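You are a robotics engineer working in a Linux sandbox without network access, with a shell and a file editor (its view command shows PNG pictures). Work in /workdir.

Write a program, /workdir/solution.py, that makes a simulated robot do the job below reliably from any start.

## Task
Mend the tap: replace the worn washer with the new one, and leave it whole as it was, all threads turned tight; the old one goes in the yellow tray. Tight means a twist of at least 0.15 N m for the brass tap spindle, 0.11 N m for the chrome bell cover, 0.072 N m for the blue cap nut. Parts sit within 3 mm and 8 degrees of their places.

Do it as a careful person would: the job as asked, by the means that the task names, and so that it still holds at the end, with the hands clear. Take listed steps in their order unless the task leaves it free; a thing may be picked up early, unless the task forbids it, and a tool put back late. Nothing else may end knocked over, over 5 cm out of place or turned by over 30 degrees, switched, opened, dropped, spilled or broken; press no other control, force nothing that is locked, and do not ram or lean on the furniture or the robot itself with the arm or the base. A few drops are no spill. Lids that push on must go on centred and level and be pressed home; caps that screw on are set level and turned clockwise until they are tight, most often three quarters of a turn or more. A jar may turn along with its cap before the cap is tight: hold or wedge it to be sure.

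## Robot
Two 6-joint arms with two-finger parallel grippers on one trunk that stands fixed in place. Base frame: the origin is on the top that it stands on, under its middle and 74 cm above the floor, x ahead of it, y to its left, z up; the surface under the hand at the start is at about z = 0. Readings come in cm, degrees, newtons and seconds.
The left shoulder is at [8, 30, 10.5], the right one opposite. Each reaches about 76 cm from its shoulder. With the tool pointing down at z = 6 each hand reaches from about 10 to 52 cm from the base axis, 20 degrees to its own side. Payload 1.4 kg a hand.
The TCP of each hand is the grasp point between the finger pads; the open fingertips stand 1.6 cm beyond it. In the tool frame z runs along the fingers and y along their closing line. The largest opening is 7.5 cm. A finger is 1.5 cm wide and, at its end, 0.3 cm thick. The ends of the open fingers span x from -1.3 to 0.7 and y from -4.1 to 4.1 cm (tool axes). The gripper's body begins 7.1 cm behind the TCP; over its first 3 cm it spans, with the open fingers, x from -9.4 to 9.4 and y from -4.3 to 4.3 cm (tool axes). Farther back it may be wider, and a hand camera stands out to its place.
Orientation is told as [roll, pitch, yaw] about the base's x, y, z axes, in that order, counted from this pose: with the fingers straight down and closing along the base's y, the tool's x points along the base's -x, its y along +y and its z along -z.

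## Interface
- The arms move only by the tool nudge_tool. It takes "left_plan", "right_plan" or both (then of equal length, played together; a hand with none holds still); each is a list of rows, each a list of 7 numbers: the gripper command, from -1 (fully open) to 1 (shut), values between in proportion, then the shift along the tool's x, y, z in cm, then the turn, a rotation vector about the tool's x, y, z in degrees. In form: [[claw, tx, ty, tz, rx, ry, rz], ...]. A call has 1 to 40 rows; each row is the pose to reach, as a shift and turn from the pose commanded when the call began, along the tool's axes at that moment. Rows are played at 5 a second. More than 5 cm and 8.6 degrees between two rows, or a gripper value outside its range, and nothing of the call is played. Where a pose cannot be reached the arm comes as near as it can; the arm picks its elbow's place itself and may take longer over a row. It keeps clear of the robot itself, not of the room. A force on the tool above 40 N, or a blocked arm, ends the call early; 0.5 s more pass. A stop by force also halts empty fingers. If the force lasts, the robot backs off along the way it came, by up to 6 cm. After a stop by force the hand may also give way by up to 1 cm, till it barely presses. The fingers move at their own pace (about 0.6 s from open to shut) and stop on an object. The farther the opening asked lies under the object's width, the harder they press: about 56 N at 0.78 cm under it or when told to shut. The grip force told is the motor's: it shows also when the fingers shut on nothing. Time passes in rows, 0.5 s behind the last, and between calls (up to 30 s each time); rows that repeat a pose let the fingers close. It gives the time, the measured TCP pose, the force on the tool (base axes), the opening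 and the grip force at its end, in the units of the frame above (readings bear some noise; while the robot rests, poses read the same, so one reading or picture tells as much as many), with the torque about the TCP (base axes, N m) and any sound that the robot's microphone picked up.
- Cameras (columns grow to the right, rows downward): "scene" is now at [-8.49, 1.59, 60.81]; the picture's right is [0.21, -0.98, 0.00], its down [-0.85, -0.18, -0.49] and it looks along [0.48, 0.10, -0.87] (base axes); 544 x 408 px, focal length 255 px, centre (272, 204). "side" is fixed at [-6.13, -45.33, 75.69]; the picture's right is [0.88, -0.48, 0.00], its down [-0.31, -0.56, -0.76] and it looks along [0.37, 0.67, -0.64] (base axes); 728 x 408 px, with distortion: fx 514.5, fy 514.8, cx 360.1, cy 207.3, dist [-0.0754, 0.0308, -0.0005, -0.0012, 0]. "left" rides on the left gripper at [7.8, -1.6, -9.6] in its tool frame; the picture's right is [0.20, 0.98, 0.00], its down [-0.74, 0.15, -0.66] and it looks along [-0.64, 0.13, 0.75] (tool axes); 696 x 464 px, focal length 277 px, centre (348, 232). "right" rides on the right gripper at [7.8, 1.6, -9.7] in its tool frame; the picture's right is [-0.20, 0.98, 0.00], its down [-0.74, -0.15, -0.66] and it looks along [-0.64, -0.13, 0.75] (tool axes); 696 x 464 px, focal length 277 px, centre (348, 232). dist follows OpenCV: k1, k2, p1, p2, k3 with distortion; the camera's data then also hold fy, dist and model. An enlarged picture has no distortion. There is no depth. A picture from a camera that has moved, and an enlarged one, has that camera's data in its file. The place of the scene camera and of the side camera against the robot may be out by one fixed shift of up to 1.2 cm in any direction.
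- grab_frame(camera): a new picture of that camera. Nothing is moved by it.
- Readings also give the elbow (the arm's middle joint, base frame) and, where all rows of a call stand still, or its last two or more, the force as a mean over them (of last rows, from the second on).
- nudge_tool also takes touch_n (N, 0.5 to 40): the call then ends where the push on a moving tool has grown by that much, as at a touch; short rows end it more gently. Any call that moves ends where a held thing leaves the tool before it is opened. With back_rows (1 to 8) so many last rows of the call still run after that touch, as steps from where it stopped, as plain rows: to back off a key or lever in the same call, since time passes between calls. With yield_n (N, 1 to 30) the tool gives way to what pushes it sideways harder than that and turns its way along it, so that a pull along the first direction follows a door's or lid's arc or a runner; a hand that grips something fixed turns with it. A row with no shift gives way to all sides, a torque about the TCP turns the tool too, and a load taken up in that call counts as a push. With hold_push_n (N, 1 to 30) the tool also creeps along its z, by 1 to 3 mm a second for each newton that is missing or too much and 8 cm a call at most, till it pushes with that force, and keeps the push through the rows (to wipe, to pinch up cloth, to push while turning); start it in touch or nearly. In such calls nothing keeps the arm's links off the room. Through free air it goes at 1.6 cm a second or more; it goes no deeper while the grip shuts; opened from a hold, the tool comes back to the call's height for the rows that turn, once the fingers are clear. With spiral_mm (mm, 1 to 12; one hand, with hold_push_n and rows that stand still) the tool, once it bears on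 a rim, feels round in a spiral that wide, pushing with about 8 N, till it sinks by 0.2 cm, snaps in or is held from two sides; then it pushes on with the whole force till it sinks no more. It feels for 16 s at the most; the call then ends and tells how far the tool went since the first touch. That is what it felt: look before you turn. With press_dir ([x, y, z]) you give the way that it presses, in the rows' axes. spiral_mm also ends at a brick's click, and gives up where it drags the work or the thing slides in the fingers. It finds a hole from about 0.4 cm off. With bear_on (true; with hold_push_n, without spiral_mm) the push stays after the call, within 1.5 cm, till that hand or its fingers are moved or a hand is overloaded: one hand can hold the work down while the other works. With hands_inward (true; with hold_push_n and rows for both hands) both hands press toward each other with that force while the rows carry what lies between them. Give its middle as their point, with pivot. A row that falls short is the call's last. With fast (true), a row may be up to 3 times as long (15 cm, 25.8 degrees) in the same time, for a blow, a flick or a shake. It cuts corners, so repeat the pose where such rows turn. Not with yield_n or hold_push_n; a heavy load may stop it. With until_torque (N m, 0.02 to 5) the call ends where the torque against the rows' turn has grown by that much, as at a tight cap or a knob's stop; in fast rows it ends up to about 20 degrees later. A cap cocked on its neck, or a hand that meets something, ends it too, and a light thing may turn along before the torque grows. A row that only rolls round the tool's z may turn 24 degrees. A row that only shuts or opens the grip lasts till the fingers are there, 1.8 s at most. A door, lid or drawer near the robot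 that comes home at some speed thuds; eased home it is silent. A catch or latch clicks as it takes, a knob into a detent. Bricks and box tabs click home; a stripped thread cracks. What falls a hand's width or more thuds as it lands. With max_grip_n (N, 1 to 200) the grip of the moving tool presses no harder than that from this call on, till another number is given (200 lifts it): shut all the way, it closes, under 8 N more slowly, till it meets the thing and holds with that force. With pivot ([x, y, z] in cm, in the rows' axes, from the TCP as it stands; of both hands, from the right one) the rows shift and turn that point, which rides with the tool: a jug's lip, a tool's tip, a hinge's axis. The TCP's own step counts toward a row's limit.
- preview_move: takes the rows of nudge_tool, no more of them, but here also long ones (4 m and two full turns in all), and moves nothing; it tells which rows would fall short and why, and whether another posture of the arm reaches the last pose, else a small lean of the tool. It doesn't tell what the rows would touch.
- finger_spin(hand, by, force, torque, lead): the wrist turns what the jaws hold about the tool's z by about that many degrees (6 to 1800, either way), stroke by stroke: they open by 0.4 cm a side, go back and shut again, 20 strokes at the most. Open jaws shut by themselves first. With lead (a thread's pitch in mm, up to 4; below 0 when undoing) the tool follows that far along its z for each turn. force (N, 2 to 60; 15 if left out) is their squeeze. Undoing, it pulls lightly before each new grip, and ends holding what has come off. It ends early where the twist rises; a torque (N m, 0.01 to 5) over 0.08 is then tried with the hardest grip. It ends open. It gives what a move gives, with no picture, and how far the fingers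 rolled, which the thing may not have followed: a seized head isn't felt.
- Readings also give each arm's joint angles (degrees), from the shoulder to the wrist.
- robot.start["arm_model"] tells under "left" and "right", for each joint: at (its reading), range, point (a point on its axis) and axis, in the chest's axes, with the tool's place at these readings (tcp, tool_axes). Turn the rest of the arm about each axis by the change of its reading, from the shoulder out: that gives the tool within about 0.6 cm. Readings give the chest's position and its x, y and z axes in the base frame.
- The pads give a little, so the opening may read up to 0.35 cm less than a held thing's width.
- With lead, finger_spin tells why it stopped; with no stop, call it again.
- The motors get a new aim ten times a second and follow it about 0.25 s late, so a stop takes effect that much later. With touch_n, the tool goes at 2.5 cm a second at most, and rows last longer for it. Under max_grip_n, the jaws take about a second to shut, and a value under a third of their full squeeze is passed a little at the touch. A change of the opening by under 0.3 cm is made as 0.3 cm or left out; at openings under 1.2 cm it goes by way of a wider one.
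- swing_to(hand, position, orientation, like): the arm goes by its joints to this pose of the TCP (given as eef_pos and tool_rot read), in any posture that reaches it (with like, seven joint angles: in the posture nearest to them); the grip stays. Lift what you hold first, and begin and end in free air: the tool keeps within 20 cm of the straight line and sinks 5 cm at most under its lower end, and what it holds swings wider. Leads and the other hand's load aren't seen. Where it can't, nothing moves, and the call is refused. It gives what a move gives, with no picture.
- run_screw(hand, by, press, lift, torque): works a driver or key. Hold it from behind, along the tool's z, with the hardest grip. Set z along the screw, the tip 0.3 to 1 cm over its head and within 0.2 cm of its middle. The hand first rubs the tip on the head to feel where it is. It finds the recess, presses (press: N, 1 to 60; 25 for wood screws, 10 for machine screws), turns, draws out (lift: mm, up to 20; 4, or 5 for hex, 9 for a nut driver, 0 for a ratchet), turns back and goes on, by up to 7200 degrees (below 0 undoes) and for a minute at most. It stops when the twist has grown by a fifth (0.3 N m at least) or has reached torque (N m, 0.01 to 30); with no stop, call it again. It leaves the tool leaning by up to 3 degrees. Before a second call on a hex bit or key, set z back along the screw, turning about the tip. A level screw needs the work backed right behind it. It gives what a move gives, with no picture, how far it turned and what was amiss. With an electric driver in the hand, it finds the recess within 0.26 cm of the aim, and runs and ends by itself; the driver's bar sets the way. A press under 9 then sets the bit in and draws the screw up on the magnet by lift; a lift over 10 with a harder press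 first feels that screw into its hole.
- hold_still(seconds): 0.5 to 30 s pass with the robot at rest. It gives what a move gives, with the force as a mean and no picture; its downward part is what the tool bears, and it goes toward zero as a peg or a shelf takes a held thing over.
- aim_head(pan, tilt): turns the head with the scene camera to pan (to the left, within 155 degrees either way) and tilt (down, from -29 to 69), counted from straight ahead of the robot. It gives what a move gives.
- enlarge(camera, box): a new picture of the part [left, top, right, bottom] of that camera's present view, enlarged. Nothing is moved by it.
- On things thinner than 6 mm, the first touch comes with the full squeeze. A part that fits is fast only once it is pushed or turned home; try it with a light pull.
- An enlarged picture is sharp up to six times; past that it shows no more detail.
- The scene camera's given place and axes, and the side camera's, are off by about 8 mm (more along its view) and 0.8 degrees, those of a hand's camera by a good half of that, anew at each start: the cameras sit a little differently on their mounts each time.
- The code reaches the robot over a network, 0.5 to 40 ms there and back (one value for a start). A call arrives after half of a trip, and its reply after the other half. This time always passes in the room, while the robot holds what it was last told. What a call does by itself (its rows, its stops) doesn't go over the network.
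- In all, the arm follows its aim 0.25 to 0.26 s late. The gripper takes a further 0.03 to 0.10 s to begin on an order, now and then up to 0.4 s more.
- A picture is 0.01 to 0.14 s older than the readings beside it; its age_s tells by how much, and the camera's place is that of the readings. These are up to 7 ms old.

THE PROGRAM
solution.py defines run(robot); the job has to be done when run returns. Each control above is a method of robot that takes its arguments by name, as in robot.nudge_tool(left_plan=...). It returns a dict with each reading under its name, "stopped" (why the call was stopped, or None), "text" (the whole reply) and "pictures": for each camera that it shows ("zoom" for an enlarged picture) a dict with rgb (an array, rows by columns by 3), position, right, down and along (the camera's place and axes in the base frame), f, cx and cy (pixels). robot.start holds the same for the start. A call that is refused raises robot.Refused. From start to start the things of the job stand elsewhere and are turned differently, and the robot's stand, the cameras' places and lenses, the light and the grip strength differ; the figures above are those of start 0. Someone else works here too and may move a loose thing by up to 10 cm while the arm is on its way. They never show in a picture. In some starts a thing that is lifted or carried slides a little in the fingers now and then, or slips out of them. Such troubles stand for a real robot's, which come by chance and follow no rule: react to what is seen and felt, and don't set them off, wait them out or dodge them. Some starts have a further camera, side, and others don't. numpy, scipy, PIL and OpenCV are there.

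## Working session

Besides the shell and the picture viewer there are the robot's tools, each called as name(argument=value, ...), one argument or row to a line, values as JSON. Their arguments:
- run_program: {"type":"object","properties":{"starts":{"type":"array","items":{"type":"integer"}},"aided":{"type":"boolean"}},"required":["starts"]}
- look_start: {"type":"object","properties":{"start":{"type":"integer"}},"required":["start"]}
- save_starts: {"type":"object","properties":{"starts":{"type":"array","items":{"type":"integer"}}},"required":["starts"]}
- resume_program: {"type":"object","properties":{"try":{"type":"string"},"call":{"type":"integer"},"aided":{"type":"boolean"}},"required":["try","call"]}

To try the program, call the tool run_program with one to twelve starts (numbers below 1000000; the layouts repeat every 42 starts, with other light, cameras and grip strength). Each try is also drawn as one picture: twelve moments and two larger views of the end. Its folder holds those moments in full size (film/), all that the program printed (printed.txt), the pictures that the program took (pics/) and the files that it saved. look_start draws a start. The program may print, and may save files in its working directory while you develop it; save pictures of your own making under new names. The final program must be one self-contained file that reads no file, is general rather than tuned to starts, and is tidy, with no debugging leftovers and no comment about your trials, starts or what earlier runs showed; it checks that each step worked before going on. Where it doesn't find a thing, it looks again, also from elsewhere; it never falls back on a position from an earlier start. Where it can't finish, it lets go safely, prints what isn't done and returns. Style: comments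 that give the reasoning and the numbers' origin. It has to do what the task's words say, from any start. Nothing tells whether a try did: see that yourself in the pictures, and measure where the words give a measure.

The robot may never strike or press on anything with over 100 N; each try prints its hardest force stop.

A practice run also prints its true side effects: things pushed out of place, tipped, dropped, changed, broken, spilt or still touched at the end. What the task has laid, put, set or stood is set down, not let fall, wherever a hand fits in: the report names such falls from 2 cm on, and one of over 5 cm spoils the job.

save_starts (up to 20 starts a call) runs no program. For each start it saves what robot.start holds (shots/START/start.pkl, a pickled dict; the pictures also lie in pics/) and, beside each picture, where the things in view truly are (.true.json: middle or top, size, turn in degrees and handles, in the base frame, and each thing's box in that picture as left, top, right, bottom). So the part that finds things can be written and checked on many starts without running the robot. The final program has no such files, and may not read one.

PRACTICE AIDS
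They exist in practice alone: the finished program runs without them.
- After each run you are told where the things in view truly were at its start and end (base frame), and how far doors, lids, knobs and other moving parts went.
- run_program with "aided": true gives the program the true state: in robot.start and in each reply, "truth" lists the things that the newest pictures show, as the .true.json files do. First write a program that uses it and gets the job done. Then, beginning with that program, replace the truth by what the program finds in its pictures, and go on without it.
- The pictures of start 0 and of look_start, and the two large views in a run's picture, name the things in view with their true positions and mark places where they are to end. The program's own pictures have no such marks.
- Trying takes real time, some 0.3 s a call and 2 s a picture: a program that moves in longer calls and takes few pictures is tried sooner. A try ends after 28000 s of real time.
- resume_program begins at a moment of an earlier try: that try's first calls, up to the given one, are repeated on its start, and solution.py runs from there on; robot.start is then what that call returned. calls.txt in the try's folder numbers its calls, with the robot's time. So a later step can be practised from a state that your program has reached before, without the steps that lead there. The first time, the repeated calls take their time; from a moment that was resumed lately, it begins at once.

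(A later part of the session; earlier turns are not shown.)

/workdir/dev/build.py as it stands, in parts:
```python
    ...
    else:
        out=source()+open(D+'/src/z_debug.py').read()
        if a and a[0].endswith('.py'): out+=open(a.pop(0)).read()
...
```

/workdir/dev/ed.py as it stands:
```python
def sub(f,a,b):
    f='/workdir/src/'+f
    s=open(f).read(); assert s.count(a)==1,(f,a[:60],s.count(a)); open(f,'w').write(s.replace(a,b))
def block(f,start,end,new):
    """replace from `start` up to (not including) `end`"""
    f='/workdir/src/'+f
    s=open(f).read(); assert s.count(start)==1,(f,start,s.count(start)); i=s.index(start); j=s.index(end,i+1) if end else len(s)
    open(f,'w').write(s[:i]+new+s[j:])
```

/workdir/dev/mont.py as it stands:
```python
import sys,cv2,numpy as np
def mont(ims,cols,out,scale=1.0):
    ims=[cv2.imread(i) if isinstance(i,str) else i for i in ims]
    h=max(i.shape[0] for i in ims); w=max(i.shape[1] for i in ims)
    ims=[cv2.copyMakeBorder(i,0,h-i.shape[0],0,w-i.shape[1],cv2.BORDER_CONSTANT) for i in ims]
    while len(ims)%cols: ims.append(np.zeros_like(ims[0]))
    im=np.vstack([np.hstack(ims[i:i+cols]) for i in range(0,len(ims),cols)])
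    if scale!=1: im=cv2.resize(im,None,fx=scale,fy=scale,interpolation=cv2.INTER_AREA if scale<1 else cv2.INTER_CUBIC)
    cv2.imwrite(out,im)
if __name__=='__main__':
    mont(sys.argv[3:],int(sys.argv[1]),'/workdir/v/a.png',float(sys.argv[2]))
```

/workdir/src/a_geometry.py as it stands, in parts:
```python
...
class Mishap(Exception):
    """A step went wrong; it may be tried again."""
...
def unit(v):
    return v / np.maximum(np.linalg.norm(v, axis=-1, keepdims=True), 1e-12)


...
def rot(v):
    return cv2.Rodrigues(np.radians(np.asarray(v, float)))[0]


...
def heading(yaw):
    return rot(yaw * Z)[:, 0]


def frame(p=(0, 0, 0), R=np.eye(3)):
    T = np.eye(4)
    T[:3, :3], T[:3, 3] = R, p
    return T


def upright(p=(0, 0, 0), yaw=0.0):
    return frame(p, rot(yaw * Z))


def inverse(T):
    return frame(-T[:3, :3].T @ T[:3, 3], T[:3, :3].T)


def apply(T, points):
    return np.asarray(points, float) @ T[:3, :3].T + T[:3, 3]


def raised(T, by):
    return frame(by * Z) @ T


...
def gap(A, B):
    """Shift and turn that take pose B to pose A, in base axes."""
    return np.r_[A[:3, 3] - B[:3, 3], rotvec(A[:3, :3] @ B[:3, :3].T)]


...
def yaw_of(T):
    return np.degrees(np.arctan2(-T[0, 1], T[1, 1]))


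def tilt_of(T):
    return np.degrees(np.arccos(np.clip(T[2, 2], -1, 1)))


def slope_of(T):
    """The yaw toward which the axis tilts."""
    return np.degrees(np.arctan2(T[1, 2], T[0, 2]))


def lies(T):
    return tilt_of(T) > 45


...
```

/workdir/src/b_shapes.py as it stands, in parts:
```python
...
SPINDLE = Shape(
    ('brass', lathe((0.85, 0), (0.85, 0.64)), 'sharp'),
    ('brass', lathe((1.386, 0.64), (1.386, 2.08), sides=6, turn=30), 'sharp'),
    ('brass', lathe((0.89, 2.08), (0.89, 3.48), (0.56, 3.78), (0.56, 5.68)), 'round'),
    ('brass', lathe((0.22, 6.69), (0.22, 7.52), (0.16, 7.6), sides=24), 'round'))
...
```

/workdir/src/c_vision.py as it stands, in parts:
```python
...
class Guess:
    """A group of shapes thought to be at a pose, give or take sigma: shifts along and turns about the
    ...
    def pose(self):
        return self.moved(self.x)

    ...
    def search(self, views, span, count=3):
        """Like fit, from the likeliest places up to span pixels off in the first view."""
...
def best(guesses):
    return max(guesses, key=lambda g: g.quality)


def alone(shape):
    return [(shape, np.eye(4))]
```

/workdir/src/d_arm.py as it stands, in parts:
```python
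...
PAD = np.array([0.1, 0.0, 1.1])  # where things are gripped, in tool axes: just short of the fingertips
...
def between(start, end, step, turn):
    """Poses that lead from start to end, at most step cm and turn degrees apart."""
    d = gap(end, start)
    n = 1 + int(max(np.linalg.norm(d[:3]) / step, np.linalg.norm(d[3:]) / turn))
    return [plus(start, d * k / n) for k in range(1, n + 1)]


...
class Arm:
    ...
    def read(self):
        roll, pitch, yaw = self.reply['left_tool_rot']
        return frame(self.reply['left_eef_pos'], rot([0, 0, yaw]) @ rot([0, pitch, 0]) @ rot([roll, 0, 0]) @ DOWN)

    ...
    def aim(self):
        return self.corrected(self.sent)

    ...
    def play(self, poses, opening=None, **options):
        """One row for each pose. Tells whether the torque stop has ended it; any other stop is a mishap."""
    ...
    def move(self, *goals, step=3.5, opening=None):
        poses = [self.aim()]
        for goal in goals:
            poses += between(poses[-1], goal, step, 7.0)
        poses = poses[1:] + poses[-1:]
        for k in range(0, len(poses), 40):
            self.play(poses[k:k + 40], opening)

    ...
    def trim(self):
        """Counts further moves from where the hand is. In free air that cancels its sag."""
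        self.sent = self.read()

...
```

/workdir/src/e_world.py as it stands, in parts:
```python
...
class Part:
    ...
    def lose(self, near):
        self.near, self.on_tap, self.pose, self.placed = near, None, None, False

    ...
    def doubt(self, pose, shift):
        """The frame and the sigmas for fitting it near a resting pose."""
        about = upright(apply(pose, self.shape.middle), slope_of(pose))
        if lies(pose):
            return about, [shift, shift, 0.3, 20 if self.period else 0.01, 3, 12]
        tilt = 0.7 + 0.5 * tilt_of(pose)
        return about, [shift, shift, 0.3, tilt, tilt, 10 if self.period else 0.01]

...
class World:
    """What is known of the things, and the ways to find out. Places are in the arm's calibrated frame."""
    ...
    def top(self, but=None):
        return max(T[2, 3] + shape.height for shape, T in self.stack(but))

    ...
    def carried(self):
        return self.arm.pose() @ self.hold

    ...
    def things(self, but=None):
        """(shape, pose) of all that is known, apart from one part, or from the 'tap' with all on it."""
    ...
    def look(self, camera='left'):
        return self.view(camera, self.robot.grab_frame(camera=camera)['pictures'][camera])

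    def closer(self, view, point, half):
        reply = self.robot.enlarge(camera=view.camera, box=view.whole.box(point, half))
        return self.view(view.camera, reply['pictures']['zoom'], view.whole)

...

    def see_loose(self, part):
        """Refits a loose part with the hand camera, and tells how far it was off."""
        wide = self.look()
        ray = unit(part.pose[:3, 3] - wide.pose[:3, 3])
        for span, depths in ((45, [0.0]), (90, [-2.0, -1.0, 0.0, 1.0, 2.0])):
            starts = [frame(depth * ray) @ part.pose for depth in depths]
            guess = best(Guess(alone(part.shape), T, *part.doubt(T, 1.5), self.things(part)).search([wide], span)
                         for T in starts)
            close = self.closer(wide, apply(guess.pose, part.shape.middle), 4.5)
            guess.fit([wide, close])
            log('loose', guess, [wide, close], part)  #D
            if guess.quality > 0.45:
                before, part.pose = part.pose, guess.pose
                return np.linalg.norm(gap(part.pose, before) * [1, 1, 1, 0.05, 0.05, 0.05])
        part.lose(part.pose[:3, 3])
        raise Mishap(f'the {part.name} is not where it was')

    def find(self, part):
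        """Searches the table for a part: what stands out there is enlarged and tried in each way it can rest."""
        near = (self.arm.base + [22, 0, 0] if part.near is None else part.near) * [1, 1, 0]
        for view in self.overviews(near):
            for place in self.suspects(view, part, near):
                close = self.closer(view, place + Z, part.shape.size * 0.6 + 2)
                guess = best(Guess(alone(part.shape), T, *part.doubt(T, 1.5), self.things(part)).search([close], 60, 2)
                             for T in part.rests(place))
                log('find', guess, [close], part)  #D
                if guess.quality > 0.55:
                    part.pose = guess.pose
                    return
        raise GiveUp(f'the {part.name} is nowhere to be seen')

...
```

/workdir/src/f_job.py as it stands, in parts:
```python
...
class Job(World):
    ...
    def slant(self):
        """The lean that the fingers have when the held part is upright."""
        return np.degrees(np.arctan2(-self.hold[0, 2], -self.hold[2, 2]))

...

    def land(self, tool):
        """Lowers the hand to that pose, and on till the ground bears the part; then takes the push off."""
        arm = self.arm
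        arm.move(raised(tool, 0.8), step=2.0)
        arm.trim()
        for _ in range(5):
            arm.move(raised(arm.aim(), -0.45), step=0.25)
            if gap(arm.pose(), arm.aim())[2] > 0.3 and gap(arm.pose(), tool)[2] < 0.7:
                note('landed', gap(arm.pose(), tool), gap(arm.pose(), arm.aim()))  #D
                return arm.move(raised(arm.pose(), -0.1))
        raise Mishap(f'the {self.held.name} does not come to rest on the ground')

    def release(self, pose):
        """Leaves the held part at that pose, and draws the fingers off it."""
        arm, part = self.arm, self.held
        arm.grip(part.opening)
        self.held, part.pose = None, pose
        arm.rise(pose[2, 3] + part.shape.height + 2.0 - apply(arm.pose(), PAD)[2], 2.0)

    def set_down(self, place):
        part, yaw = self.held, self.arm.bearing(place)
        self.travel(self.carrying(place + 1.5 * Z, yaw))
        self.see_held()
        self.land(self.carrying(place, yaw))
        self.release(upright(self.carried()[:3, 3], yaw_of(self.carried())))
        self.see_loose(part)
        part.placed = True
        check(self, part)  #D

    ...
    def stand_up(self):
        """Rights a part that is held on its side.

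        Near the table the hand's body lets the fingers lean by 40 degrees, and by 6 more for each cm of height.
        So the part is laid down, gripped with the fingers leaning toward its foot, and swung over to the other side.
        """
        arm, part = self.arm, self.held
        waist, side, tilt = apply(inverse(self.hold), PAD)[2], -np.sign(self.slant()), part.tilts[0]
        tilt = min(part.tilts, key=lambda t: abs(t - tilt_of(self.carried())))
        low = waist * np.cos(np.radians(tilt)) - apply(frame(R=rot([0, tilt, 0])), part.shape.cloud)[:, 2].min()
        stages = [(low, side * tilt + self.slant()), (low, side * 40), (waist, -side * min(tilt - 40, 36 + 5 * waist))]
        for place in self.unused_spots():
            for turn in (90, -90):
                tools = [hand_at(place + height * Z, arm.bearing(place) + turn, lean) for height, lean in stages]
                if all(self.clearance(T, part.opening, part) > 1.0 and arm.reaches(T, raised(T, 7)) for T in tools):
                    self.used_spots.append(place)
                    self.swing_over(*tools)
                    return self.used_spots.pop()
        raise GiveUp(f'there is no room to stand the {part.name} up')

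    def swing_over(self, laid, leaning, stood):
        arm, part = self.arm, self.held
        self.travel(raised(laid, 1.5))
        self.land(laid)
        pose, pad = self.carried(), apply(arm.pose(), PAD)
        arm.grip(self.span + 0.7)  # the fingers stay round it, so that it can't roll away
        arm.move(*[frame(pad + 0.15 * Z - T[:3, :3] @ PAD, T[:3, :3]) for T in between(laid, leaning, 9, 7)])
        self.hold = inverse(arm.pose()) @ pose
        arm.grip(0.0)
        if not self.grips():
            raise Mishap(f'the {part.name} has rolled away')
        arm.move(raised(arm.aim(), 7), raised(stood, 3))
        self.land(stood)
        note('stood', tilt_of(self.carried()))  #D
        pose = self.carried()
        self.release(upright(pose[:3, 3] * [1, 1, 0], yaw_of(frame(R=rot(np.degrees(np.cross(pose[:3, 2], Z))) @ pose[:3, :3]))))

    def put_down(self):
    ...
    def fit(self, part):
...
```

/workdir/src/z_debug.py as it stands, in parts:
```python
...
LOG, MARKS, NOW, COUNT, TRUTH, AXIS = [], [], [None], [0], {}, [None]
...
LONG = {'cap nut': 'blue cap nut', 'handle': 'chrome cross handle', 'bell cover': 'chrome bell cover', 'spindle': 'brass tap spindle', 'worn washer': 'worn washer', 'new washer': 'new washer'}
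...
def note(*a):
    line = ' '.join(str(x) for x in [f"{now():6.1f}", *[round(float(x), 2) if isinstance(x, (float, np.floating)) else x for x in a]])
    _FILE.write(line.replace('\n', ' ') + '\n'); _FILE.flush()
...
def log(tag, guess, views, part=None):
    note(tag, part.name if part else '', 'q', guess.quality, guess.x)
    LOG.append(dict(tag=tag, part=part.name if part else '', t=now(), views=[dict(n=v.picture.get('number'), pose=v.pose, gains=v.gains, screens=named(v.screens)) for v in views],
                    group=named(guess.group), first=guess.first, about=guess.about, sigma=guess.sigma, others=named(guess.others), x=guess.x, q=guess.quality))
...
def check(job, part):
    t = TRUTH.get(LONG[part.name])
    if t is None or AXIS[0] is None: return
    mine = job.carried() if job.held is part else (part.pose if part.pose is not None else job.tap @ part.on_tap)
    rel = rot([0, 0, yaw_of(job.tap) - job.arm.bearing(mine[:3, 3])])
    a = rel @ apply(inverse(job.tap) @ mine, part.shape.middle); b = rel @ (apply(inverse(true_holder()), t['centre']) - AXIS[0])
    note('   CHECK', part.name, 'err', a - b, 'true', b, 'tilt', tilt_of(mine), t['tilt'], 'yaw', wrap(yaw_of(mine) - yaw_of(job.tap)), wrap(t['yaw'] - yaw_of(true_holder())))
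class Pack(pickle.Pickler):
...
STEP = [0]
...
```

```bash
cd /workdir; for s in 9 10 29 27; do echo == $s; grep -E 'offsets' runs/029_start$s/out.txt; grep -A2 -E ' set ' runs/029_start$s/out.txt | grep CHECK | cut -c1-100; grep -E 'CHECK new' runs/029_start$s/out.txt | sed -n 2p | cut -c1-100; done; grep -E 'survey|fingers' runs/029_start9/out.txt; grep -E 'CHECK worn' runs/029_start9/out.txt | cut -c1-120
```

```text
== 9
  16.2 offsets [ -0.03  -0.36   0.17  -2.97  -0.98   3.32  20.18   5.31 -76.9 ] cost 11.82
 165.7    CHECK cap nut err [ 0.35 -0.06  0.44] true [ 10.23 -10.62   0.9 ] tilt 0.07 0 yaw 39.66 19
 189.1    CHECK handle err [ 0.14 -0.3   0.53] true [13.95 -5.26  0.6 ] tilt 0.04 0 yaw -38.76 -38.0
 277.8    CHECK bell cover err [ 0.21 -0.21  0.61] true [ 19.25 -10.45   2.4 ] tilt 0.41 0 yaw 38.97
 390.9    CHECK spindle err [ 0.32 -0.06  0.48] true [ 14.47 -15.07   3.8 ] tilt 0.34 0 yaw 133.38 1
 444.2    CHECK new washer err [-0.21 -0.37 -0.04] true [ 9.82 25.95  4.9 ] tilt 0.64 0 yaw 77.19 -9
== 10
  16.0 offsets [   0.06    0.22    0.17   -0.12   -0.71   -0.04   16.14    4.38 -148.78] cost 5.22
 161.3    CHECK cap nut err [0.43 0.03 0.29] true [11.   -8.72  0.9 ] tilt 0.01 0 yaw 42.22 26.0
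 185.3    CHECK handle err [ 0.14 -0.1   0.35] true [16.38 -5.29  0.6 ] tilt 0.15 0 yaw 24.68 25.0
 409.2    CHECK spindle err [-0.38 -0.21 -0.19] true [ 7.54 13.79  3.8 ] tilt 0.39 0 yaw 80.6 81.0
 432.3    CHECK worn washer err [ 0.37  0.22 -0.04] true [30.07  6.32  2.1 ] tilt 0.07 0 yaw 13.7 14
 445.2    CHECK new washer err [-0.67  0.12  0.06] true [13.95 26.42  5.1 ] tilt 0.59 1 yaw 150.53 6
== 29
  15.6 offsets [  0.01   0.01   0.71   3.4    1.44   2.52  33.91  19.86 -94.11] cost 4.88
 154.1    CHECK cap nut err [ 0.13 -0.24  0.15] true [ -5.19 -13.34   0.9 ] tilt 0.07 0 yaw 33.85 23
 178.3    CHECK handle err [ 0.24 -0.48  0.37] true [  4.23 -19.33   0.6 ] tilt 0.1 0 yaw -12.98 -13
 270.5    CHECK bell cover err [ 0.51 -0.23  0.4 ] true [ 14.05 -23.9    2.4 ] tilt 0.15 0 yaw 6.31 
 377.6    CHECK spindle err [ 0.64 -0.29  0.24] true [  4.01 -24.36   3.8 ] tilt 1.17 0 yaw -12.0 -1
 401.3    CHECK worn washer err [ 0.58 -0.28  0.02] true [ 13.22 -17.24   2.1 ] tilt 0.13 0 yaw -36.
 415.9    CHECK new washer err [-0.4   0.4   0.29] true [-6.98 20.7   5.  ] tilt 1.54 0 yaw 94.66 4.
== 27
  16.1 offsets [   0.01   -1.45    1.18   -2.54    1.44    1.49   34.57   -1.9  -129.26] cost 9.05
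 164.4    CHECK cap nut err [ 0.31 -0.26  0.04] true [ -5.7  -12.35   0.9 ] tilt 0.04 0 yaw 43.05 39
 188.7    CHECK handle err [-0.18 -0.39 -0.17] true [-13.77   2.72   0.6 ] tilt 0.07 0 yaw 38.98 39.
 271.6    CHECK bell cover err [0.37 0.17 0.17] true [  4.67 -13.58   2.4 ] tilt 0.2 0 yaw -78.13 -7
 379.1    CHECK spindle err [-0.27 -0.27 -0.27] true [-7.18 12.6   3.8 ] tilt 0.26 0 yaw 68.05 68.0
 401.0    CHECK worn washer err [0.91 0.41 0.34] true [17.03 -8.93  2.1 ] tilt 0.1 0 yaw -11.44 -12.
 412.5    CHECK new washer err [-0.63 -0.44 -0.14] true [-15.44  22.39   4.8 ] tilt 0.55 0 yaw 129.6
   5.7 survey  q 0.83 [ 0.54  1.5  -0.01 -1.54  3.15  3.87]
   9.2 survey  q 0.77 [-0.4  -0.39  0.54  0.28  1.96 -0.05]
  13.3 survey  q 0.67 [-0.43 -0.08  0.17 -4.45  0.41  3.02]
  16.2 survey  q 0.86 [-0.65 -1.08  0.71 -3.14  3.58  0.66]
  16.2 fingers  q 0.98 [-0.36  0.06  0.56 -0.12  0.2   0.42]
 402.8    CHECK worn washer err [ 0.27 -0.01  0.06] true [-0.12  0.19  9.2 ] tilt 0.42 1 yaw -0.04 1.0
```

```bash
cd /workdir; cat > /tmp/e4.py <<'EOF'
import sys; sys.path.insert(0,'/workdir/dev')
from ed import *
F='f_job.py'
block('e_world.py',"    def see_loose(","    def find(",'''    def see_loose(self, part):
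        """Refits a loose part with the hand camera, and tells how far it was off. Its size tells its distance."""
        before = part.pose
        for span in (45, 110):
            wide, others = self.look(), self.things(part)
            rough = Guess(alone(part.shape), before, *part.doubt(before, span / 30), others).search([wide], span).pose
            views = [wide, self.closer(wide, apply(rough, part.shape.middle), 4.5)]
            ray = unit(apply(rough, part.shape.middle) - wide.pose[:3, 3])
            guess = best(Guess(alone(part.shape), T, *part.doubt(T, 0.6), others).fit(views, (12, 8, 5, 3, 3))
                         for T in (frame(depth * ray) @ rough for depth in np.array([0, -1, 1, -2, 2]) * span / 75))
            log('loose', guess, views, part)  #D
            if guess.quality > 0.45:
                part.pose = guess.pose
                return np.linalg.norm(apply(part.pose, part.shape.middle) - apply(before, part.shape.middle))
        part.lose(before[:3, 3])
        raise Mishap(f'the {part.name} is not where it was')

''')
block(F,"    def land(self, tool):","    def release(",'''    def land(self, tool):
        """Lowers the hand to that pose, and on till the ground bears the part; then takes the push off.

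        The joints' friction holds the hand up to 0.6 cm above its aim; 0.9 cm is the ground, pressed with some 5 N.
        """
        arm = self.arm
        arm.move(raised(tool, 0.8), step=2.0)
        arm.trim()
        for _ in range(8):
            arm.move(raised(arm.aim(), -0.55), step=0.3)
            if gap(arm.pose(), arm.aim())[2] > 0.9:
                note('landed', gap(arm.pose(), tool), gap(arm.pose(), arm.aim()))  #D
                if gap(arm.pose(), tool)[2] < 1.3:
                    return arm.move(raised(arm.pose(), -0.1))
                break
        raise Mishap(f'the {self.held.name} does not come to rest on the ground')

''')
sub(F,"""        waist, side, tilt = apply(inverse(self.hold), PAD)[2], -np.sign(self.slant()), part.tilts[0]
""","""        waist, side = apply(inverse(self.hold), PAD)[2], -np.sign(self.slant())
""")
sub(F,"""        pose = self.carried()
        self.release(upright(pose[:3, 3] * [1, 1, 0], yaw_of(frame(R=rot(np.degrees(np.cross(pose[:3, 2], Z))) @ pose[:3, :3]))))
""","""        self.release(righted(self.carried()))
""")
sub(F,"self.release(upright(self.carried()[:3, 3], yaw_of(self.carried())))","self.release(righted(self.carried()))")
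sub('a_geometry.py',"def lies(T):",'''def righted(T):
    return frame(T[:3, 3], rot(tilt_of(T) * heading(slope_of(T) - 90)) @ T[:3, :3])


def lies(T):''')
sub('z_debug.py',"'tilt', tilt_of(mine), t['tilt'],","'tilt', tilt_of(mine), t['tilt'], 'at', t['centre'],")
EOF
python3 /tmp/e4.py; cat > dev/x2.py <<'EOF'

# injected drops: the fingers open in mid-carry
import random
_travel = World.travel
DROPS = {}
def plan(job, steps):
    rnd = random.Random(int(abs(job.arm.read()[0, 3]) * 1000))
    def travel(self, goal, opening=None):
        part = self.held
        key = (part and part.name, STEP[0])
        if part and key not in DROPS and abs(self.slant()) < 50:
            DROPS[key] = rnd.random() < P_DROP
            if DROPS[key]:
                arm = self.arm
                clear = max(self.top(), SPINDLE.height) + 2.1 + part.grip
                start, end = (raised(T, max(0.0, clear - apply(T, PAD)[2])) for T in (arm.aim(), goal))
                poses = [arm.aim()]
                for g in map(arm.reachable, [start, *between(start, end, 7, 15), goal]): poses += between(poses[-1], g, 3.5, 7.0)
                k = rnd.randrange(2, len(poses) - 1)
                arm.play(poses[1:k + 2], [0.0] * (k - 1) + [part.width + 1.5] * 2)
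                note('DROPPED', part.name, k, len(poses), self.carried()[:3, 3])
                raise Mishap('injected drop')
        return _travel(self, goal, opening)
    World.travel = travel
    return steps
P_DROP = 0.5
_find = World.find
def find(self, part):
    try: _find(self, part)
    finally:
        t = TRUTH.get(LONG[part.name]); note('   TRUE', part.name, t and (t['centre'], t['tilt'], t['yaw']))
    check(self, part)
World.find = find
EOF
python3 dev/build.py dev/x2.py
```

```text
1709 lines
```

run_program(
  starts=[0,2,3,6],
  aided=true,
)

```text
start 0: the program ran to its end; ended at 617 s after 448 calls; force stops 0; side effects: none; picture: runs/030_start0/film.png
truly, at the start (base frame, cm): tap in its holder middle [33.4, 23.3, 3.6], turned -120.0 degrees; new washer middle [26.0, 40.5, 2.2], turned -91.0 degrees; chrome cross handle middle [33.5, 23.2, 12.7], turned -120.0 degrees; chrome bell cover middle [33.5, 23.2, 8.6], turned -120.0 degrees; blue cap nut middle [33.5, 23.2, 14.2], turned -120.0 degrees; canilla scrap top [30.4, -5.0, 0.4], turned -107.0 degrees; tap leaflet middle [58.0, 18.8, 13.3], turned -91.0 degrees; grey parts tray middle [33.1, 45.4, 0.9], turned -91.0 degrees; yellow tray middle [30.4, -5.0, 0.9], turned -107.0 degrees
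truly, at the end (base frame, cm): tap in its holder middle [33.4, 23.3, 3.6], turned -120.0 degrees; new washer middle [33.6, 23.2, 7.3], turned -134.0 degrees; chrome cross handle middle [31.5, 8.7, 0.6], turned -175.0 degrees; brass tap spindle middle [24.4, 14.2, 0.9], turned 98.0 degrees; chrome bell cover middle [42.7, 7.5, 2.4], turned -77.0 degrees; blue cap nut middle [23.7, 5.9, 0.9], turned -112.0 degrees; worn washer middle [29.7, -4.1, 2.1], turned 112.0 degrees; canilla scrap top [30.4, -5.0, 0.4], turned -107.0 degrees; grey parts tray middle [33.1, 45.4, 0.9], turned -91.0 degrees; tap leaflet middle [58.0, 18.8, 13.3], turned -91.0 degrees; yellow tray middle [30.4, -5.0, 0.9], turned -107.0 degrees
Trying again: injected drop.
Trying again: injected drop.
Trying again: injected drop.
Trying again: injected drop.
Trying again: the fingers missed the spindle.
Trying again: the fingers missed the spindle.
Trying again: the fingers missed the spindle.
Trying again: the fingers missed the spindle.
Trying again: the fingers missed the spindle.
Trying again: the fingers missed the spindle.
Trying again: the fingers missed the spindle.
Giving up: the fingers missed the spindle. Not done: fit the spindle; fit the bell cover; fit the handle; fit the cap nut; take the hand away.

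start 2: the program ran to its end; ended at 530 s after 337 calls; force stops 0; side effects: canilla spindle is still touched; picture: runs/030_start2/film.png
truly, at the start (base frame, cm): tap in its holder middle [31.1, 11.5, 3.6], turned -95.0 degrees; new washer middle [31.2, 37.5, 2.2], turned -67.0 degrees; chrome cross handle middle [31.2, 11.5, 12.7], turned -95.0 degrees; chrome bell cover middle [31.2, 11.5, 8.6], turned -95.0 degrees; blue cap nut middle [31.2, 11.5, 14.2], turned -95.0 degrees; canilla scrap top [39.3, -14.3, 0.4], turned -65.0 degrees; yellow tray middle [39.3, -14.3, 0.9], turned -65.0 degrees; grey parts tray middle [35.7, 44.9, 0.9], turned -67.0 degrees; tap leaflet middle [63.5, 14.5, 13.3], turned -90.0 degrees
truly, at the end (base frame, cm): tap in its holder middle [31.1, 11.5, 3.6], turned -95.0 degrees; new washer middle [31.2, 37.5, 2.2], turned -67.0 degrees; chrome cross handle middle [31.6, 24.9, 0.6], turned -55.0 degrees; brass tap spindle middle [9.3, 9.3, 18.2], turned -114.0 degrees; chrome bell cover middle [31.4, -3.0, 2.4], turned 62.0 degrees; blue cap nut middle [18.2, 6.4, 0.9], turned 140.0 degrees; canilla scrap top [39.3, -14.3, 0.4], turned -65.0 degrees; yellow tray middle [39.3, -14.3, 0.9], turned -65.0 degrees
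Trying again: injected drop.
Trying again: injected drop.
Giving up: there is no room to stand the spindle up. Not done: take off the spindle; put the worn washer in the yellow tray; fit the new washer; fit the spindle; fit the bell cover; fit the handle; fit the cap nut; take the hand away.
The hand could not be taken clear: there is no room to stand the spindle up.

start 3: the program ran to its end; ended at 508 s after 331 calls; force stops 2, the hardest at 40 N; side effects: none; picture: runs/030_start3/film.png
truly, at the start (base frame, cm): tap in its holder middle [24.5, 9.0, 3.6], turned -104.0 degrees; new washer middle [25.8, 30.6, 2.2], turned -87.0 degrees; chrome cross handle middle [24.6, 8.9, 12.7], turned -104.0 degrees; brass tap spindle middle [24.6, 8.9, 10.2], turned -104.0 degrees; chrome bell cover middle [24.6, 8.9, 8.6], turned -104.0 degrees; blue cap nut middle [24.6, 8.9, 14.2], turned -104.0 degrees; canilla scrap top [31.7, -14.4, 0.4], turned -68.0 degrees; grey parts tray middle [32.5, 36.0, 0.9], turned -87.0 degrees; yellow tray middle [31.7, -14.4, 0.9], turned -68.0 degrees; tap leaflet middle [57.6, 8.9, 13.3], turned -90.0 degrees
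truly, at the end (base frame, cm): tap in its holder middle [24.4, 8.9, 3.6], turned -103.0 degrees; new washer middle [25.8, 30.6, 2.2], turned -87.0 degrees; chrome cross handle middle [12.2, -14.9, 0.6], turned 142.0 degrees; brass tap spindle middle [15.9, 21.3, 0.9], turned 126.0 degrees; chrome bell cover middle [21.2, -14.1, 2.4], turned -73.0 degrees; blue cap nut middle [23.2, -5.1, 0.9], turned -69.0 degrees; worn washer middle [25.4, 8.7, 7.3], turned -120.0 degrees; canilla scrap top [31.7, -14.4, 0.4], turned -68.0 degrees; grey parts tray middle [32.5, 36.0, 0.9], turned -87.0 degrees; yellow tray middle [31.7, -14.4, 0.9], turned -68.0 degrees; tap leaflet middle [57.6, 8.9, 13.3], turned -90.0 degrees
Trying again: injected drop.
Trying again: stopped in row 7 (left hand): the held thing left the tool; the commanded pose is now the measured one.
Trying again: stopped in row 5 (left hand): the held thing left the tool; the commanded pose is now the measured one.
Trying again: stopped in row 5 (left hand): the held thing left the tool; the commanded pose is now the measured one.
Trying again: stopped in row 5 (left hand): the held thing left the tool; the commanded pose is now the measured one.
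Trying again: injected drop.
Trying again: the fingers missed the spindle.
Trying again: stopped in row 4 (left hand): the force on the tool passed its limit at 40 N (the readings are from after the stop); the commanded pose is now the measured one.
Trying again: stopped in row 4 (left hand): the force on the tool passed its limit at 40 N (the readings are from after the stop); the commanded pose is now the measured one.
Giving up: stopped in row 4 (left hand): the force on the tool passed its limit at 40 N (the readings are from after the stop); the commanded pose is now the measured one. Not done: take off the spindle; put the worn washer in the yellow tray; fit the new washer; fit the spindle; fit the bell cover; fit the handle; fit the cap nut; take the hand away.

start 6: the program ran to its end; ended at 468 s after 283 calls; force stops 0; side effects: canilla bell is still touched; picture: runs/030_start6/film.png
truly, at the start (base frame, cm): tap in its holder middle [29.1, 15.6, 3.6], turned -96.0 degrees; new washer middle [22.1, 43.1, 2.2], turned -89.0 degrees; chrome cross handle middle [29.3, 15.6, 12.7], turned -96.0 degrees; brass tap spindle middle [29.3, 15.6, 10.2], turned -96.0 degrees; chrome bell cover middle [29.3, 15.6, 8.6], turned -96.0 degrees; blue cap nut middle [29.3, 15.6, 14.2], turned -96.0 degrees; canilla scrap top [34.0, -2.9, 0.4], turned -55.0 degrees; tap leaflet middle [53.6, 20.3, 13.3], turned -90.0 degrees; grey parts tray middle [29.0, 48.1, 0.9], turned -89.0 degrees; yellow tray middle [34.0, -2.9, 0.9], turned -55.0 degrees
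truly, at the end (base frame, cm): tap in its holder middle [29.1, 15.6, 3.6], turned -96.0 degrees; new washer middle [22.1, 43.1, 2.2], turned -89.0 degrees; chrome cross handle middle [23.0, 2.7, 0.6], turned -101.0 degrees; brass tap spindle middle [29.3, 15.6, 10.2], turned -96.0 degrees; chrome bell cover middle [9.2, 8.3, 18.5], turned -64.0 degrees; blue cap nut middle [16.0, 11.0, 0.9], turned -84.0 degrees; canilla scrap top [34.0, -2.9, 0.4], turned -55.0 degrees; yellow tray middle [34.0, -2.9, 0.9], turned -55.0 degrees
Trying again: injected drop.
Trying again: injected drop.
Trying again: the bell cover is not where it was.
Giving up: there is no room to stand the bell cover up. Not done: take off the bell cover; take off the spindle; put the worn washer in the yellow tray; fit the new washer; fit the spindle; fit the bell cover; fit the handle; fit the cap nut; take the hand away.
The hand could not be taken clear: there is no room to stand the bell cover up.
```

```bash
cd /workdir; for s in 0 2; do echo "== $s"; grep -E 'DROPPED|TRUE|mishap|GAVE|CRASH|landed|stood|closed| hold |find .* q 0\.[4-9]|loose|leaflet' runs/030_start$s/out.txt | cut -c1-150 | head -64; done
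```

```text
== 0
   0.0 leaflet  q 0.9 [-14.4   -1.7    1.24  -0.24  -0.22   6.71]
  20.2 find new washer q 0.69 [ 0.26  0.46  0.08 -0.08  0.05  0.  ]
  20.2    TRUE new washer ([26.0, 40.5, 2.2], 0, -91.0)
  32.9 closed cap nut 2.0
 149.6 hold [0.18 0.12 0.21] 12.98 12
 152.2 DROPPED cap nut 8 13 [23.35 13.27 10.48]
 152.2 MARK 2 mishap injected drop
 154.9 find cap nut q 0.93 [ 0.03 -0.01 -0.02  0.01  0.    0.  ]
 154.9    TRUE cap nut ([22.3, 13.5, 0.9], 0, -103.0)
 158.5 loose cap nut q 0.89 [-0.07  0.07  0.12 -0.03  0.03  0.  ]
 165.0 closed cap nut 1.94
 166.1 hold [ 0.01 -0.1  -0.11] 12.01 12
 175.6 landed [-0.02 -0.12  0.03 -0.74 -0.09  0.2 ] [-0.07  0.06  1.23 -0.36 -0.36 -0.18]
 178.8 loose cap nut q 0.88 [-0.05  0.09  0.1  -0.01  0.03  0.  ]
 189.7 closed handle 2.42
 192.5 hold [ 0.09 -0.07 -0.09] 11.1 12
 195.2 DROPPED handle 8 13 [39.48  9.34 10.34]
 195.2 MARK 4 mishap injected drop
 197.9 find handle q 0.79 [ 1.46 -0.37  0.05 -0.01 -0.    2.6 ]
 197.9    TRUE handle ([43.2, 6.1, 0.6], 0, -145.0)
 201.2 loose handle q 0.84 [ 0.11  0.05  0.12  0.02  0.09 -0.25]
 208.0 closed handle 2.51
 209.2 hold [-0.06  0.05 -0.22] 11.66 12
 218.1 landed [ 0.03  0.07  0.06 -0.11 -0.52  0.21] [-0.02 -0.01  1.   -0.28 -0.29 -0.  ]
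 221.5 loose handle q 0.84 [ 0.13 -0.03  0.07  0.09  0.12 -0.2 ]
 232.2 closed bell cover 4.24
 302.8 hold [ 0.01 -0.01 -0.1 ] 13.32 12
 310.7 landed [-0.02 -0.1   0.1  -0.08 -0.02 -0.02] [ 0.14 -0.07  0.97 -0.11 -0.17 -0.3 ]
 314.1 loose bell cover q 0.81 [-0.18 -0.31 -0.45  0.03  0.24 -0.  ]
 324.6 closed spindle 2.38
 408.8 hold [ 0.03 -0.18 -0.01] 11.09 12
 417.7 landed [-0.09 -0.15  0.02 -0.22  0.05  0.37] [-0.02  0.02  1.4  -0.08 -0.06 -0.1 ]
 421.4 loose spindle q 0.69 [-0.15 -0.14 -0.29 -0.17  0.43  0.37]
 431.3 closed worn washer 0.59
 433.3 hold [ 0.02  0.   -0.03] 11.65 12
 435.2 DROPPED worn washer 5 11 [30.35  8.1   9.6 ]
 435.2 MARK 8 mishap injected drop
 437.8 find worn washer q 0.4 [-1.87  2.27  0.02 -0.   -0.01 -0.81]
 437.8 find worn washer q 0.91 [ 0.87  0.28  0.02  0.01 -0.01  0.  ]
 437.8    TRUE worn washer ([31.3, 14.6, 1.7], 0, -134.0)
 446.8 loose worn washer q 0.87 [ 0.02  0.02  0.01 -0.04 -0.01  0.  ]
 453.8 closed worn washer 0.59
 454.9 hold [ 0.01 -0.04 -0.14] 11.83 12
 466.5 landed [0.04 0.26 0.09 0.67 0.62 0.23] [ 0.03 -0.04  0.96 -0.43 -0.26 -0.  ]
 469.6 loose worn washer q 0.79 [ 0.07  0.13 -0.04  0.05  0.2   0.  ]
 474.1 loose new washer q 0.83 [-0.34  0.02  0.31  0.24 -0.15 -0.  ]
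 481.4 closed new washer 0.59
 482.6 hold [ 0.22  0.08 -0.19] 10.61 12
 512.2 loose spindle q 0.7 [-0.49 -0.06 -0.67  0.03  0.62 -0.18]
 519.1 closed spindle 2.38
 520.3 hold [ 0.04 -0.14  0.07] 10.47 12
 523.1 DROPPED spindle 9 11 [34.23 22.7  10.32]
 523.1 MARK 11 mishap injected drop
 527.3 find spindle q 0.9 [ 2.06  0.72 -0.12  1.74  1.01 17.87]
 527.3    TRUE spindle ([24.4, 14.0, 0.9], 99, 102.0)
 532.7 loose spindle q 0.82 [ 0.19  0.02  0.18 -0.99 -0.63  0.14]
 539.8 closed spindle 1.69
 539.8 MARK 12 mishap the fingers missed the spindle
 544.8 loose spindle q 0.81 [ 0.48  0.08  0.54  0.04  0.33 -0.18]
 552.0 closed spindle 1.62
 552.0 MARK 13 mishap the fingers missed the spindle
 557.2 loose spindle q 0.78 [ 0.16 -0.02  0.07  0.34 -0.44 -0.05]
 563.4 closed spindle 1.66
 563.4 MARK 14 mishap the fingers missed the spindle
== 2
   0.0 leaflet  q 0.91 [ 7.7   6.81 -0.72 -0.06 -0.01  8.96]
  21.0 find new washer q 0.74 [ 0.4   0.34  0.01 -0.01 -0.02 -0.  ]
  21.0    TRUE new washer ([31.2, 37.5, 2.2], 0, -67.0)
  33.5 closed cap nut 2.0
 152.4 hold [-0.46 -0.03  0.17] 11.91 12
 153.9 DROPPED cap nut 2 13 [27.36 11.15 15.97]
 153.9 MARK 2 mishap injected drop
 156.4 find cap nut q 0.93 [ 0.05 -0.03 -0.02 -0.   -0.01  4.81]
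 156.4    TRUE cap nut ([17.2, -13.5, 1.0], 90, -102.0)
 161.5 loose cap nut q 0.79 [ 0.47  0.02 -0.49  0.    0.12  2.38]
 168.1 closed cap nut 1.89
 190.9 landed [ 0.13 -0.01 -0.08 -0.18 -0.45 -0.01] [ 0.06 -0.08  1.08 -0.14  0.03 -0.08]
 204.8 landed [ 0.02 -0.1   0.19 -0.41  0.74  0.16] [-0.06 -0.13  1.15 -0.85  0.77  0.35]
 205.8 stood 10.09
 213.7 loose cap nut q 0.84 [-0.1   0.02  0.09  0.03  0.    0.  ]
 219.2 closed cap nut 1.89
 220.4 hold [ 0.03 -0.09  0.04] 12.08 12
 229.7 landed [-0.04  0.15 -0.13  0.37 -0.26  0.07] [ 0.04  0.06  1.26  0.08  0.05 -0.  ]
 232.9 loose cap nut q 0.81 [ 0.07  0.07 -0.13 -0.    0.02 -0.  ]
 242.9 closed handle 2.44
 245.4 hold [-0.08 -0.09 -0.09] 11.63 12
 254.2 landed [-0.07 -0.24 -0.06 -0.31 -0.2  -0.35] [-0.03  0.03  1.17 -0.1   0.01  0.08]
 257.4 loose handle q 0.84 [0.02 0.03 0.   0.01 0.02 0.08]
 268.8 closed bell cover 4.33
 345.1 hold [ 0.07  0.08 -0.15] 12.55 12
 353.4 landed [-0.09 -0.23  0.17 -0.11 -0.08 -0.09] [ 0.05 -0.16  1.05 -0.53 -0.46 -0.1 ]
 356.8 loose bell cover q 0.72 [-0.   -0.   -0.01 -0.04  0.26  0.  ]
 367.8 closed spindle 2.37
 450.6 hold [-0.4  -0.27 -0.05] 12.41 12
 452.7 DROPPED spindle 3 11 [27.2   5.12 11.1 ]
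 452.7 MARK 6 mishap injected drop
 455.4 find spindle q 0.86 [  1.6   -0.44  -0.06   0.06   0.59 -14.72]
 455.4    TRUE spindle ([27.5, 0.7, 0.9], 99, -171.0)
 460.6 loose spindle q 0.64 [ 0.13 -0.   -0.3  -1.85  0.35  0.21]
 469.0 closed spindle 1.07
 498.9 GAVE UP there is no room to stand the spindle up
```

```bash
cd /workdir; for s in 3 6; do echo "== $s"; grep -E 'DROPPED|TRUE|mishap|GAVE|CRASH|landed|stood|closed| hold |find .* q 0\.[4-9]|loose|STOP|SOUND|on tap' runs/030_start$s/out.txt | cut -c1-150 | head -60; done; python3 dev/mont.py 2 0.9 runs/030_start2/map_spots_4[6-9]*.png | head; ls runs/030_start2/map* runs/030_start6/map*
```

```text
== 3
  25.3 find new washer q 0.87 [ 0.26  0.2  -0.02  0.01  0.    0.  ]
  25.3    TRUE new washer ([25.8, 30.6, 2.2], 0, -87.0)
  30.2 on tap cap nut q 0.82 [-0.01  0.01  0.03 -0.01 -0.02 -0.  ]
  38.1 closed cap nut 1.99
 156.3 hold [ 0.05 -0.    0.05] 11.91 12
 165.9 landed [-0.17 -0.15  0.26 -0.58  0.32 -0.12] [-0.01 -0.03  1.3  -0.09 -0.04 -0.1 ]
 169.1 loose cap nut q 0.73 [ 0.02  0.02 -0.03  0.03  0.03 -0.  ]
 172.4 on tap handle q 0.82 [-0.01  0.01  0.    0.04  0.02  0.02]
 179.4 closed handle 2.48
 181.7 hold [-0.09 -0.13 -0.07] 11.93 12
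 181.7 SOUND thud 184.3
 184.3 DROPPED handle 7 13 [15.13 -7.83 13.27]
 184.3 MARK 3 mishap injected drop
 186.8 find handle q 0.57 [ 0.32  0.19  0.01 -0.   -0.    0.71]
 186.8    TRUE handle ([24.4, 8.9, 15.2], 1, -94.0)
 189.8 loose handle q 0.45 [ 0.07  0.   -0.05 -0.01  0.01 -1.58]
 196.7 closed handle 2.48
 197.8 hold [-0.05  0.05 -0.15] 11.84 12
 205.5 landed [-0.27 -0.    0.62 -0.57  0.5  -0.46] [ 0.03  0.03  0.9  -0.4  -0.07  0.1 ]
 208.8 loose handle q 0.78 [ 0.01  0.05  0.07 -0.12  0.17  0.38]
 213.0 on tap bell cover q 0.9 [-0.02  0.01  0.04  0.08  0.06  0.  ]
 221.4 closed bell cover 4.3
 290.2 hold [-0.14  0.01 -0.18] 11.86 12
 298.8 landed [-0.09 -0.2   0.42 -0.91 -0.35  0.03] [-0.01  0.02  1.23 -0.59 -0.12 -0.02]
 302.2 loose bell cover q 0.8 [ 0.02 -0.34 -0.44 -0.22  0.3   0.  ]
 305.9 on tap spindle q 0.66 [-0.   -0.   -0.01  0.06  0.03 -0.26]
 313.4 closed spindle 2.37
 395.5 STOP stopped in row 7 (left hand): the held thing left the tool; the commanded pose is now the measured one
 397.7 MARK 6 mishap stopped in row 7 (left hand): the held thing left the tool; the commanded pose is now the measured one
 404.4 on tap spindle q 0.7 [-0.   -0.01  0.01 -0.1  -0.24 -8.82]
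 411.5 closed spindle 2.35
 411.5 STOP stopped in row 5 (left hand): the held thing left the tool; the commanded pose is now the measured one
 413.9 MARK 7 mishap stopped in row 5 (left hand): the held thing left the tool; the commanded pose is now the measured one
 420.1 on tap spindle q 0.66 [-0.01 -0.01  0.01 -0.16 -0.18 -1.21]
 427.3 closed spindle 2.35
 427.3 STOP stopped in row 5 (left hand): the held thing left the tool; the commanded pose is now the measured one
 429.3 MARK 8 mishap stopped in row 5 (left hand): the held thing left the tool; the commanded pose is now the measured one
 436.0 on tap spindle q 0.65 [ 0.   -0.   -0.   -0.2  -0.23  0.6 ]
 443.1 closed spindle 2.35
 443.1 STOP stopped in row 5 (left hand): the held thing left the tool; the commanded pose is now the measured one
 445.5 MARK 9 mishap stopped in row 5 (left hand): the held thing left the tool; the commanded pose is now the measured one
 451.8 on tap spindle q 0.7 [-0.   -0.   -0.01 -0.04 -0.07  0.55]
 458.9 closed spindle 2.37
 466.3 hold [ 0.86 -0.57  0.05] 14.26 12
 466.3 SOUND thud 469.0
 469.0 DROPPED spindle 6 9 [26.62 27.18 16.14]
 469.0 MARK 10 mishap injected drop
 471.4 find spindle q 0.78 [ 1.56  0.33 -0.07  2.14  1.47  6.82]
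 471.4    TRUE spindle ([15.9, 21.3, 0.9], 100, 126.0)
 476.3 loose spindle q 0.73 [-0.16 -0.09 -0.9  -0.02  0.7  -0.39]
 483.1 closed spindle 1.89
 483.1 MARK 11 mishap the fingers missed the spindle
 489.7 loose spindle q 0.79 [-0.08 -0.06 -0.39  0.15 -0.03 -0.35]
 489.7 STOP stopped in row 4 (left hand): the force on the tool passed its limit at 40 N (the readings are from after the stop); the
 491.5 MARK 12 mishap stopped in row 4 (left hand): the force on the tool passed its limit at 40 N (the readings are from after the stop); the command
 498.3 loose spindle q 0.77 [-0.08 -0.05 -0.41 -0.29  0.15 -0.17]
 498.3 STOP stopped in row 4 (left hand): the force on the tool passed its limit at 40 N (the readings are from after the stop); the
 500.1 MARK 13 mishap stopped in row 4 (left hand): the force on the tool passed its limit at 40 N (the readings are from after the stop); the command
 500.1 GAVE UP stopped in row 4 (left hand): the force on the tool passed its limit at 40 N (the readings are from after the stop); the commanded pose
== 6
  20.4 find new washer q 0.9 [ 0.38  0.47 -0.02 -0.02 -0.01  0.  ]
  20.4    TRUE new washer ([22.1, 43.1, 2.2], 0, -89.0)
  25.1 on tap cap nut q 0.71 [-0.01  0.    0.03 -0.01  0.01 -0.  ]
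  30.8 closed cap nut 1.98
 149.5 hold [-0.22 -0.05 -0.07] 12.26 12
 157.7 landed [-0.02 -0.09  0.06 -0.22  0.02  0.33] [ 0.06 -0.1   0.9   0.04 -0.09  0.02]
 160.9 loose cap nut q 0.87 [-0.02  0.05  0.06 -0.02  0.08 -0.  ]
 164.2 on tap handle q 0.88 [-0.01  0.    0.01  0.09  0.02  0.05]
 170.2 closed handle 2.44
 172.7 hold [-0.07 -0.09 -0.01] 10.46 12
 172.7 SOUND thud 174.9
 174.9 DROPPED handle 6 13 [28.61 29.47 15.95]
 174.9 MARK 3 mishap injected drop
 177.4 find handle q 0.67 [ 0.08  0.02  0.   -0.01 -0.01  1.91]
 177.4    TRUE handle ([35.6, 24.8, 0.6], 180, -144.0)
 184.6 loose handle q 0.8 [0.02 0.02 0.02 0.02 0.05 0.43]
 191.4 closed handle 2.5
 192.6 hold [ 0.07  0.08 -0.18] 11.61 12
 201.6 landed [-0.28 -0.08  0.25 -0.85  0.2  -0.09] [ 0.02 -0.    0.94 -0.51 -0.32  0.1 ]
 204.7 loose handle q 0.78 [ 0.    0.03  0.04 -0.17  0.1   0.64]
 208.1 on tap bell cover q 0.85 [-0.01  0.01  0.03 -0.02  0.    0.  ]
 216.4 closed bell cover 4.3
 285.2 hold [ 0.13 -0.02 -0.1 ] 12.35 12
 285.2 SOUND thud 288.2
 288.2 DROPPED bell cover 7 15 [18.6  -0.2  16.17]
 288.2 MARK 5 mishap injected drop
 290.8 find bell cover q 0.48 [ 0.37  0.15 -0.01 -0.    0.04  2.06]
 290.8 find bell cover q 0.62 [-1.68  0.21  0.02 -0.    0.02 -2.61]
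 290.8    TRUE bell cover ([10.0, 7.5, 2.1], 90, -124.0)
 306.0 loose bell cover q 0.08 [ 0.02 -0.08 -0.02  0.    0.03 -0.06]
 306.0 loose bell cover q 0.1 [ 0.07  0.02 -0.01  0.    0.05  1.92]
 306.0 MARK 6 mishap the bell cover is not where it was
 309.8 find bell cover q 0.45 [ 0.04  0.31 -0.01 -0.    0.37  2.48]
 347.6 find bell cover q 0.49 [ 0.16  0.2  -0.01 -0.    0.17  2.28]
 347.6 find bell cover q 0.47 [-2.83 -0.69  0.04 -0.    0.19 -1.74]
 384.2 find bell cover q 0.62 [ 0.25  0.55 -0.01  0.    1.28 -7.7 ]
 384.2    TRUE bell cover ([10.0, 7.5, 2.1], 90, -124.0)
 411.4 loose bell cover q 0.54 [ 0.03 -0.02 -0.02  0.   -0.42 -0.8 ]
 417.1 closed bell cover 4.28
 441.4 GAVE UP there is no room to stand the bell cover up
runs/030_start2/map_spots_152.png
runs/030_start2/map_spots_169.png
runs/030_start2/map_spots_175.png
runs/030_start2/map_spots_220.png
runs/030_start2/map_spots_245.png
runs/030_start2/map_spots_345.png
runs/030_start2/map_spots_451.png
runs/030_start2/map_spots_470.png
runs/030_start2/map_spots_476.png
runs/030_start2/map_spots_482.png
runs/030_start2/map_spots_486.png
runs/030_start2/map_spots_491.png
runs/030_start2/map_spots_499.png
runs/030_start2/map_spots_503.png
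runs/030_start2/map_spots_508.png
runs/030_start2/map_spots_514.png
runs/030_start2/map_spots_518.png
runs/030_start2/map_spots_523.png
runs/030_start2/map_spots_530.png
runs/030_start6/map_spots_150.png
runs/030_start6/map_spots_173.png
runs/030_start6/map_spots_193.png
runs/030_start6/map_spots_285.png
runs/030_start6/map_spots_418.png
runs/030_start6/map_spots_423.png
runs/030_start6/map_spots_428.png
runs/030_start6/map_spots_432.png
runs/030_start6/map_spots_436.png
runs/030_start6/map_spots_441.png
runs/030_start6/map_spots_446.png
runs/030_start6/map_spots_450.png
runs/030_start6/map_spots_455.png
runs/030_start6/map_spots_458.png
runs/030_start6/map_spots_463.png
runs/030_start6/map_spots_468.png
```

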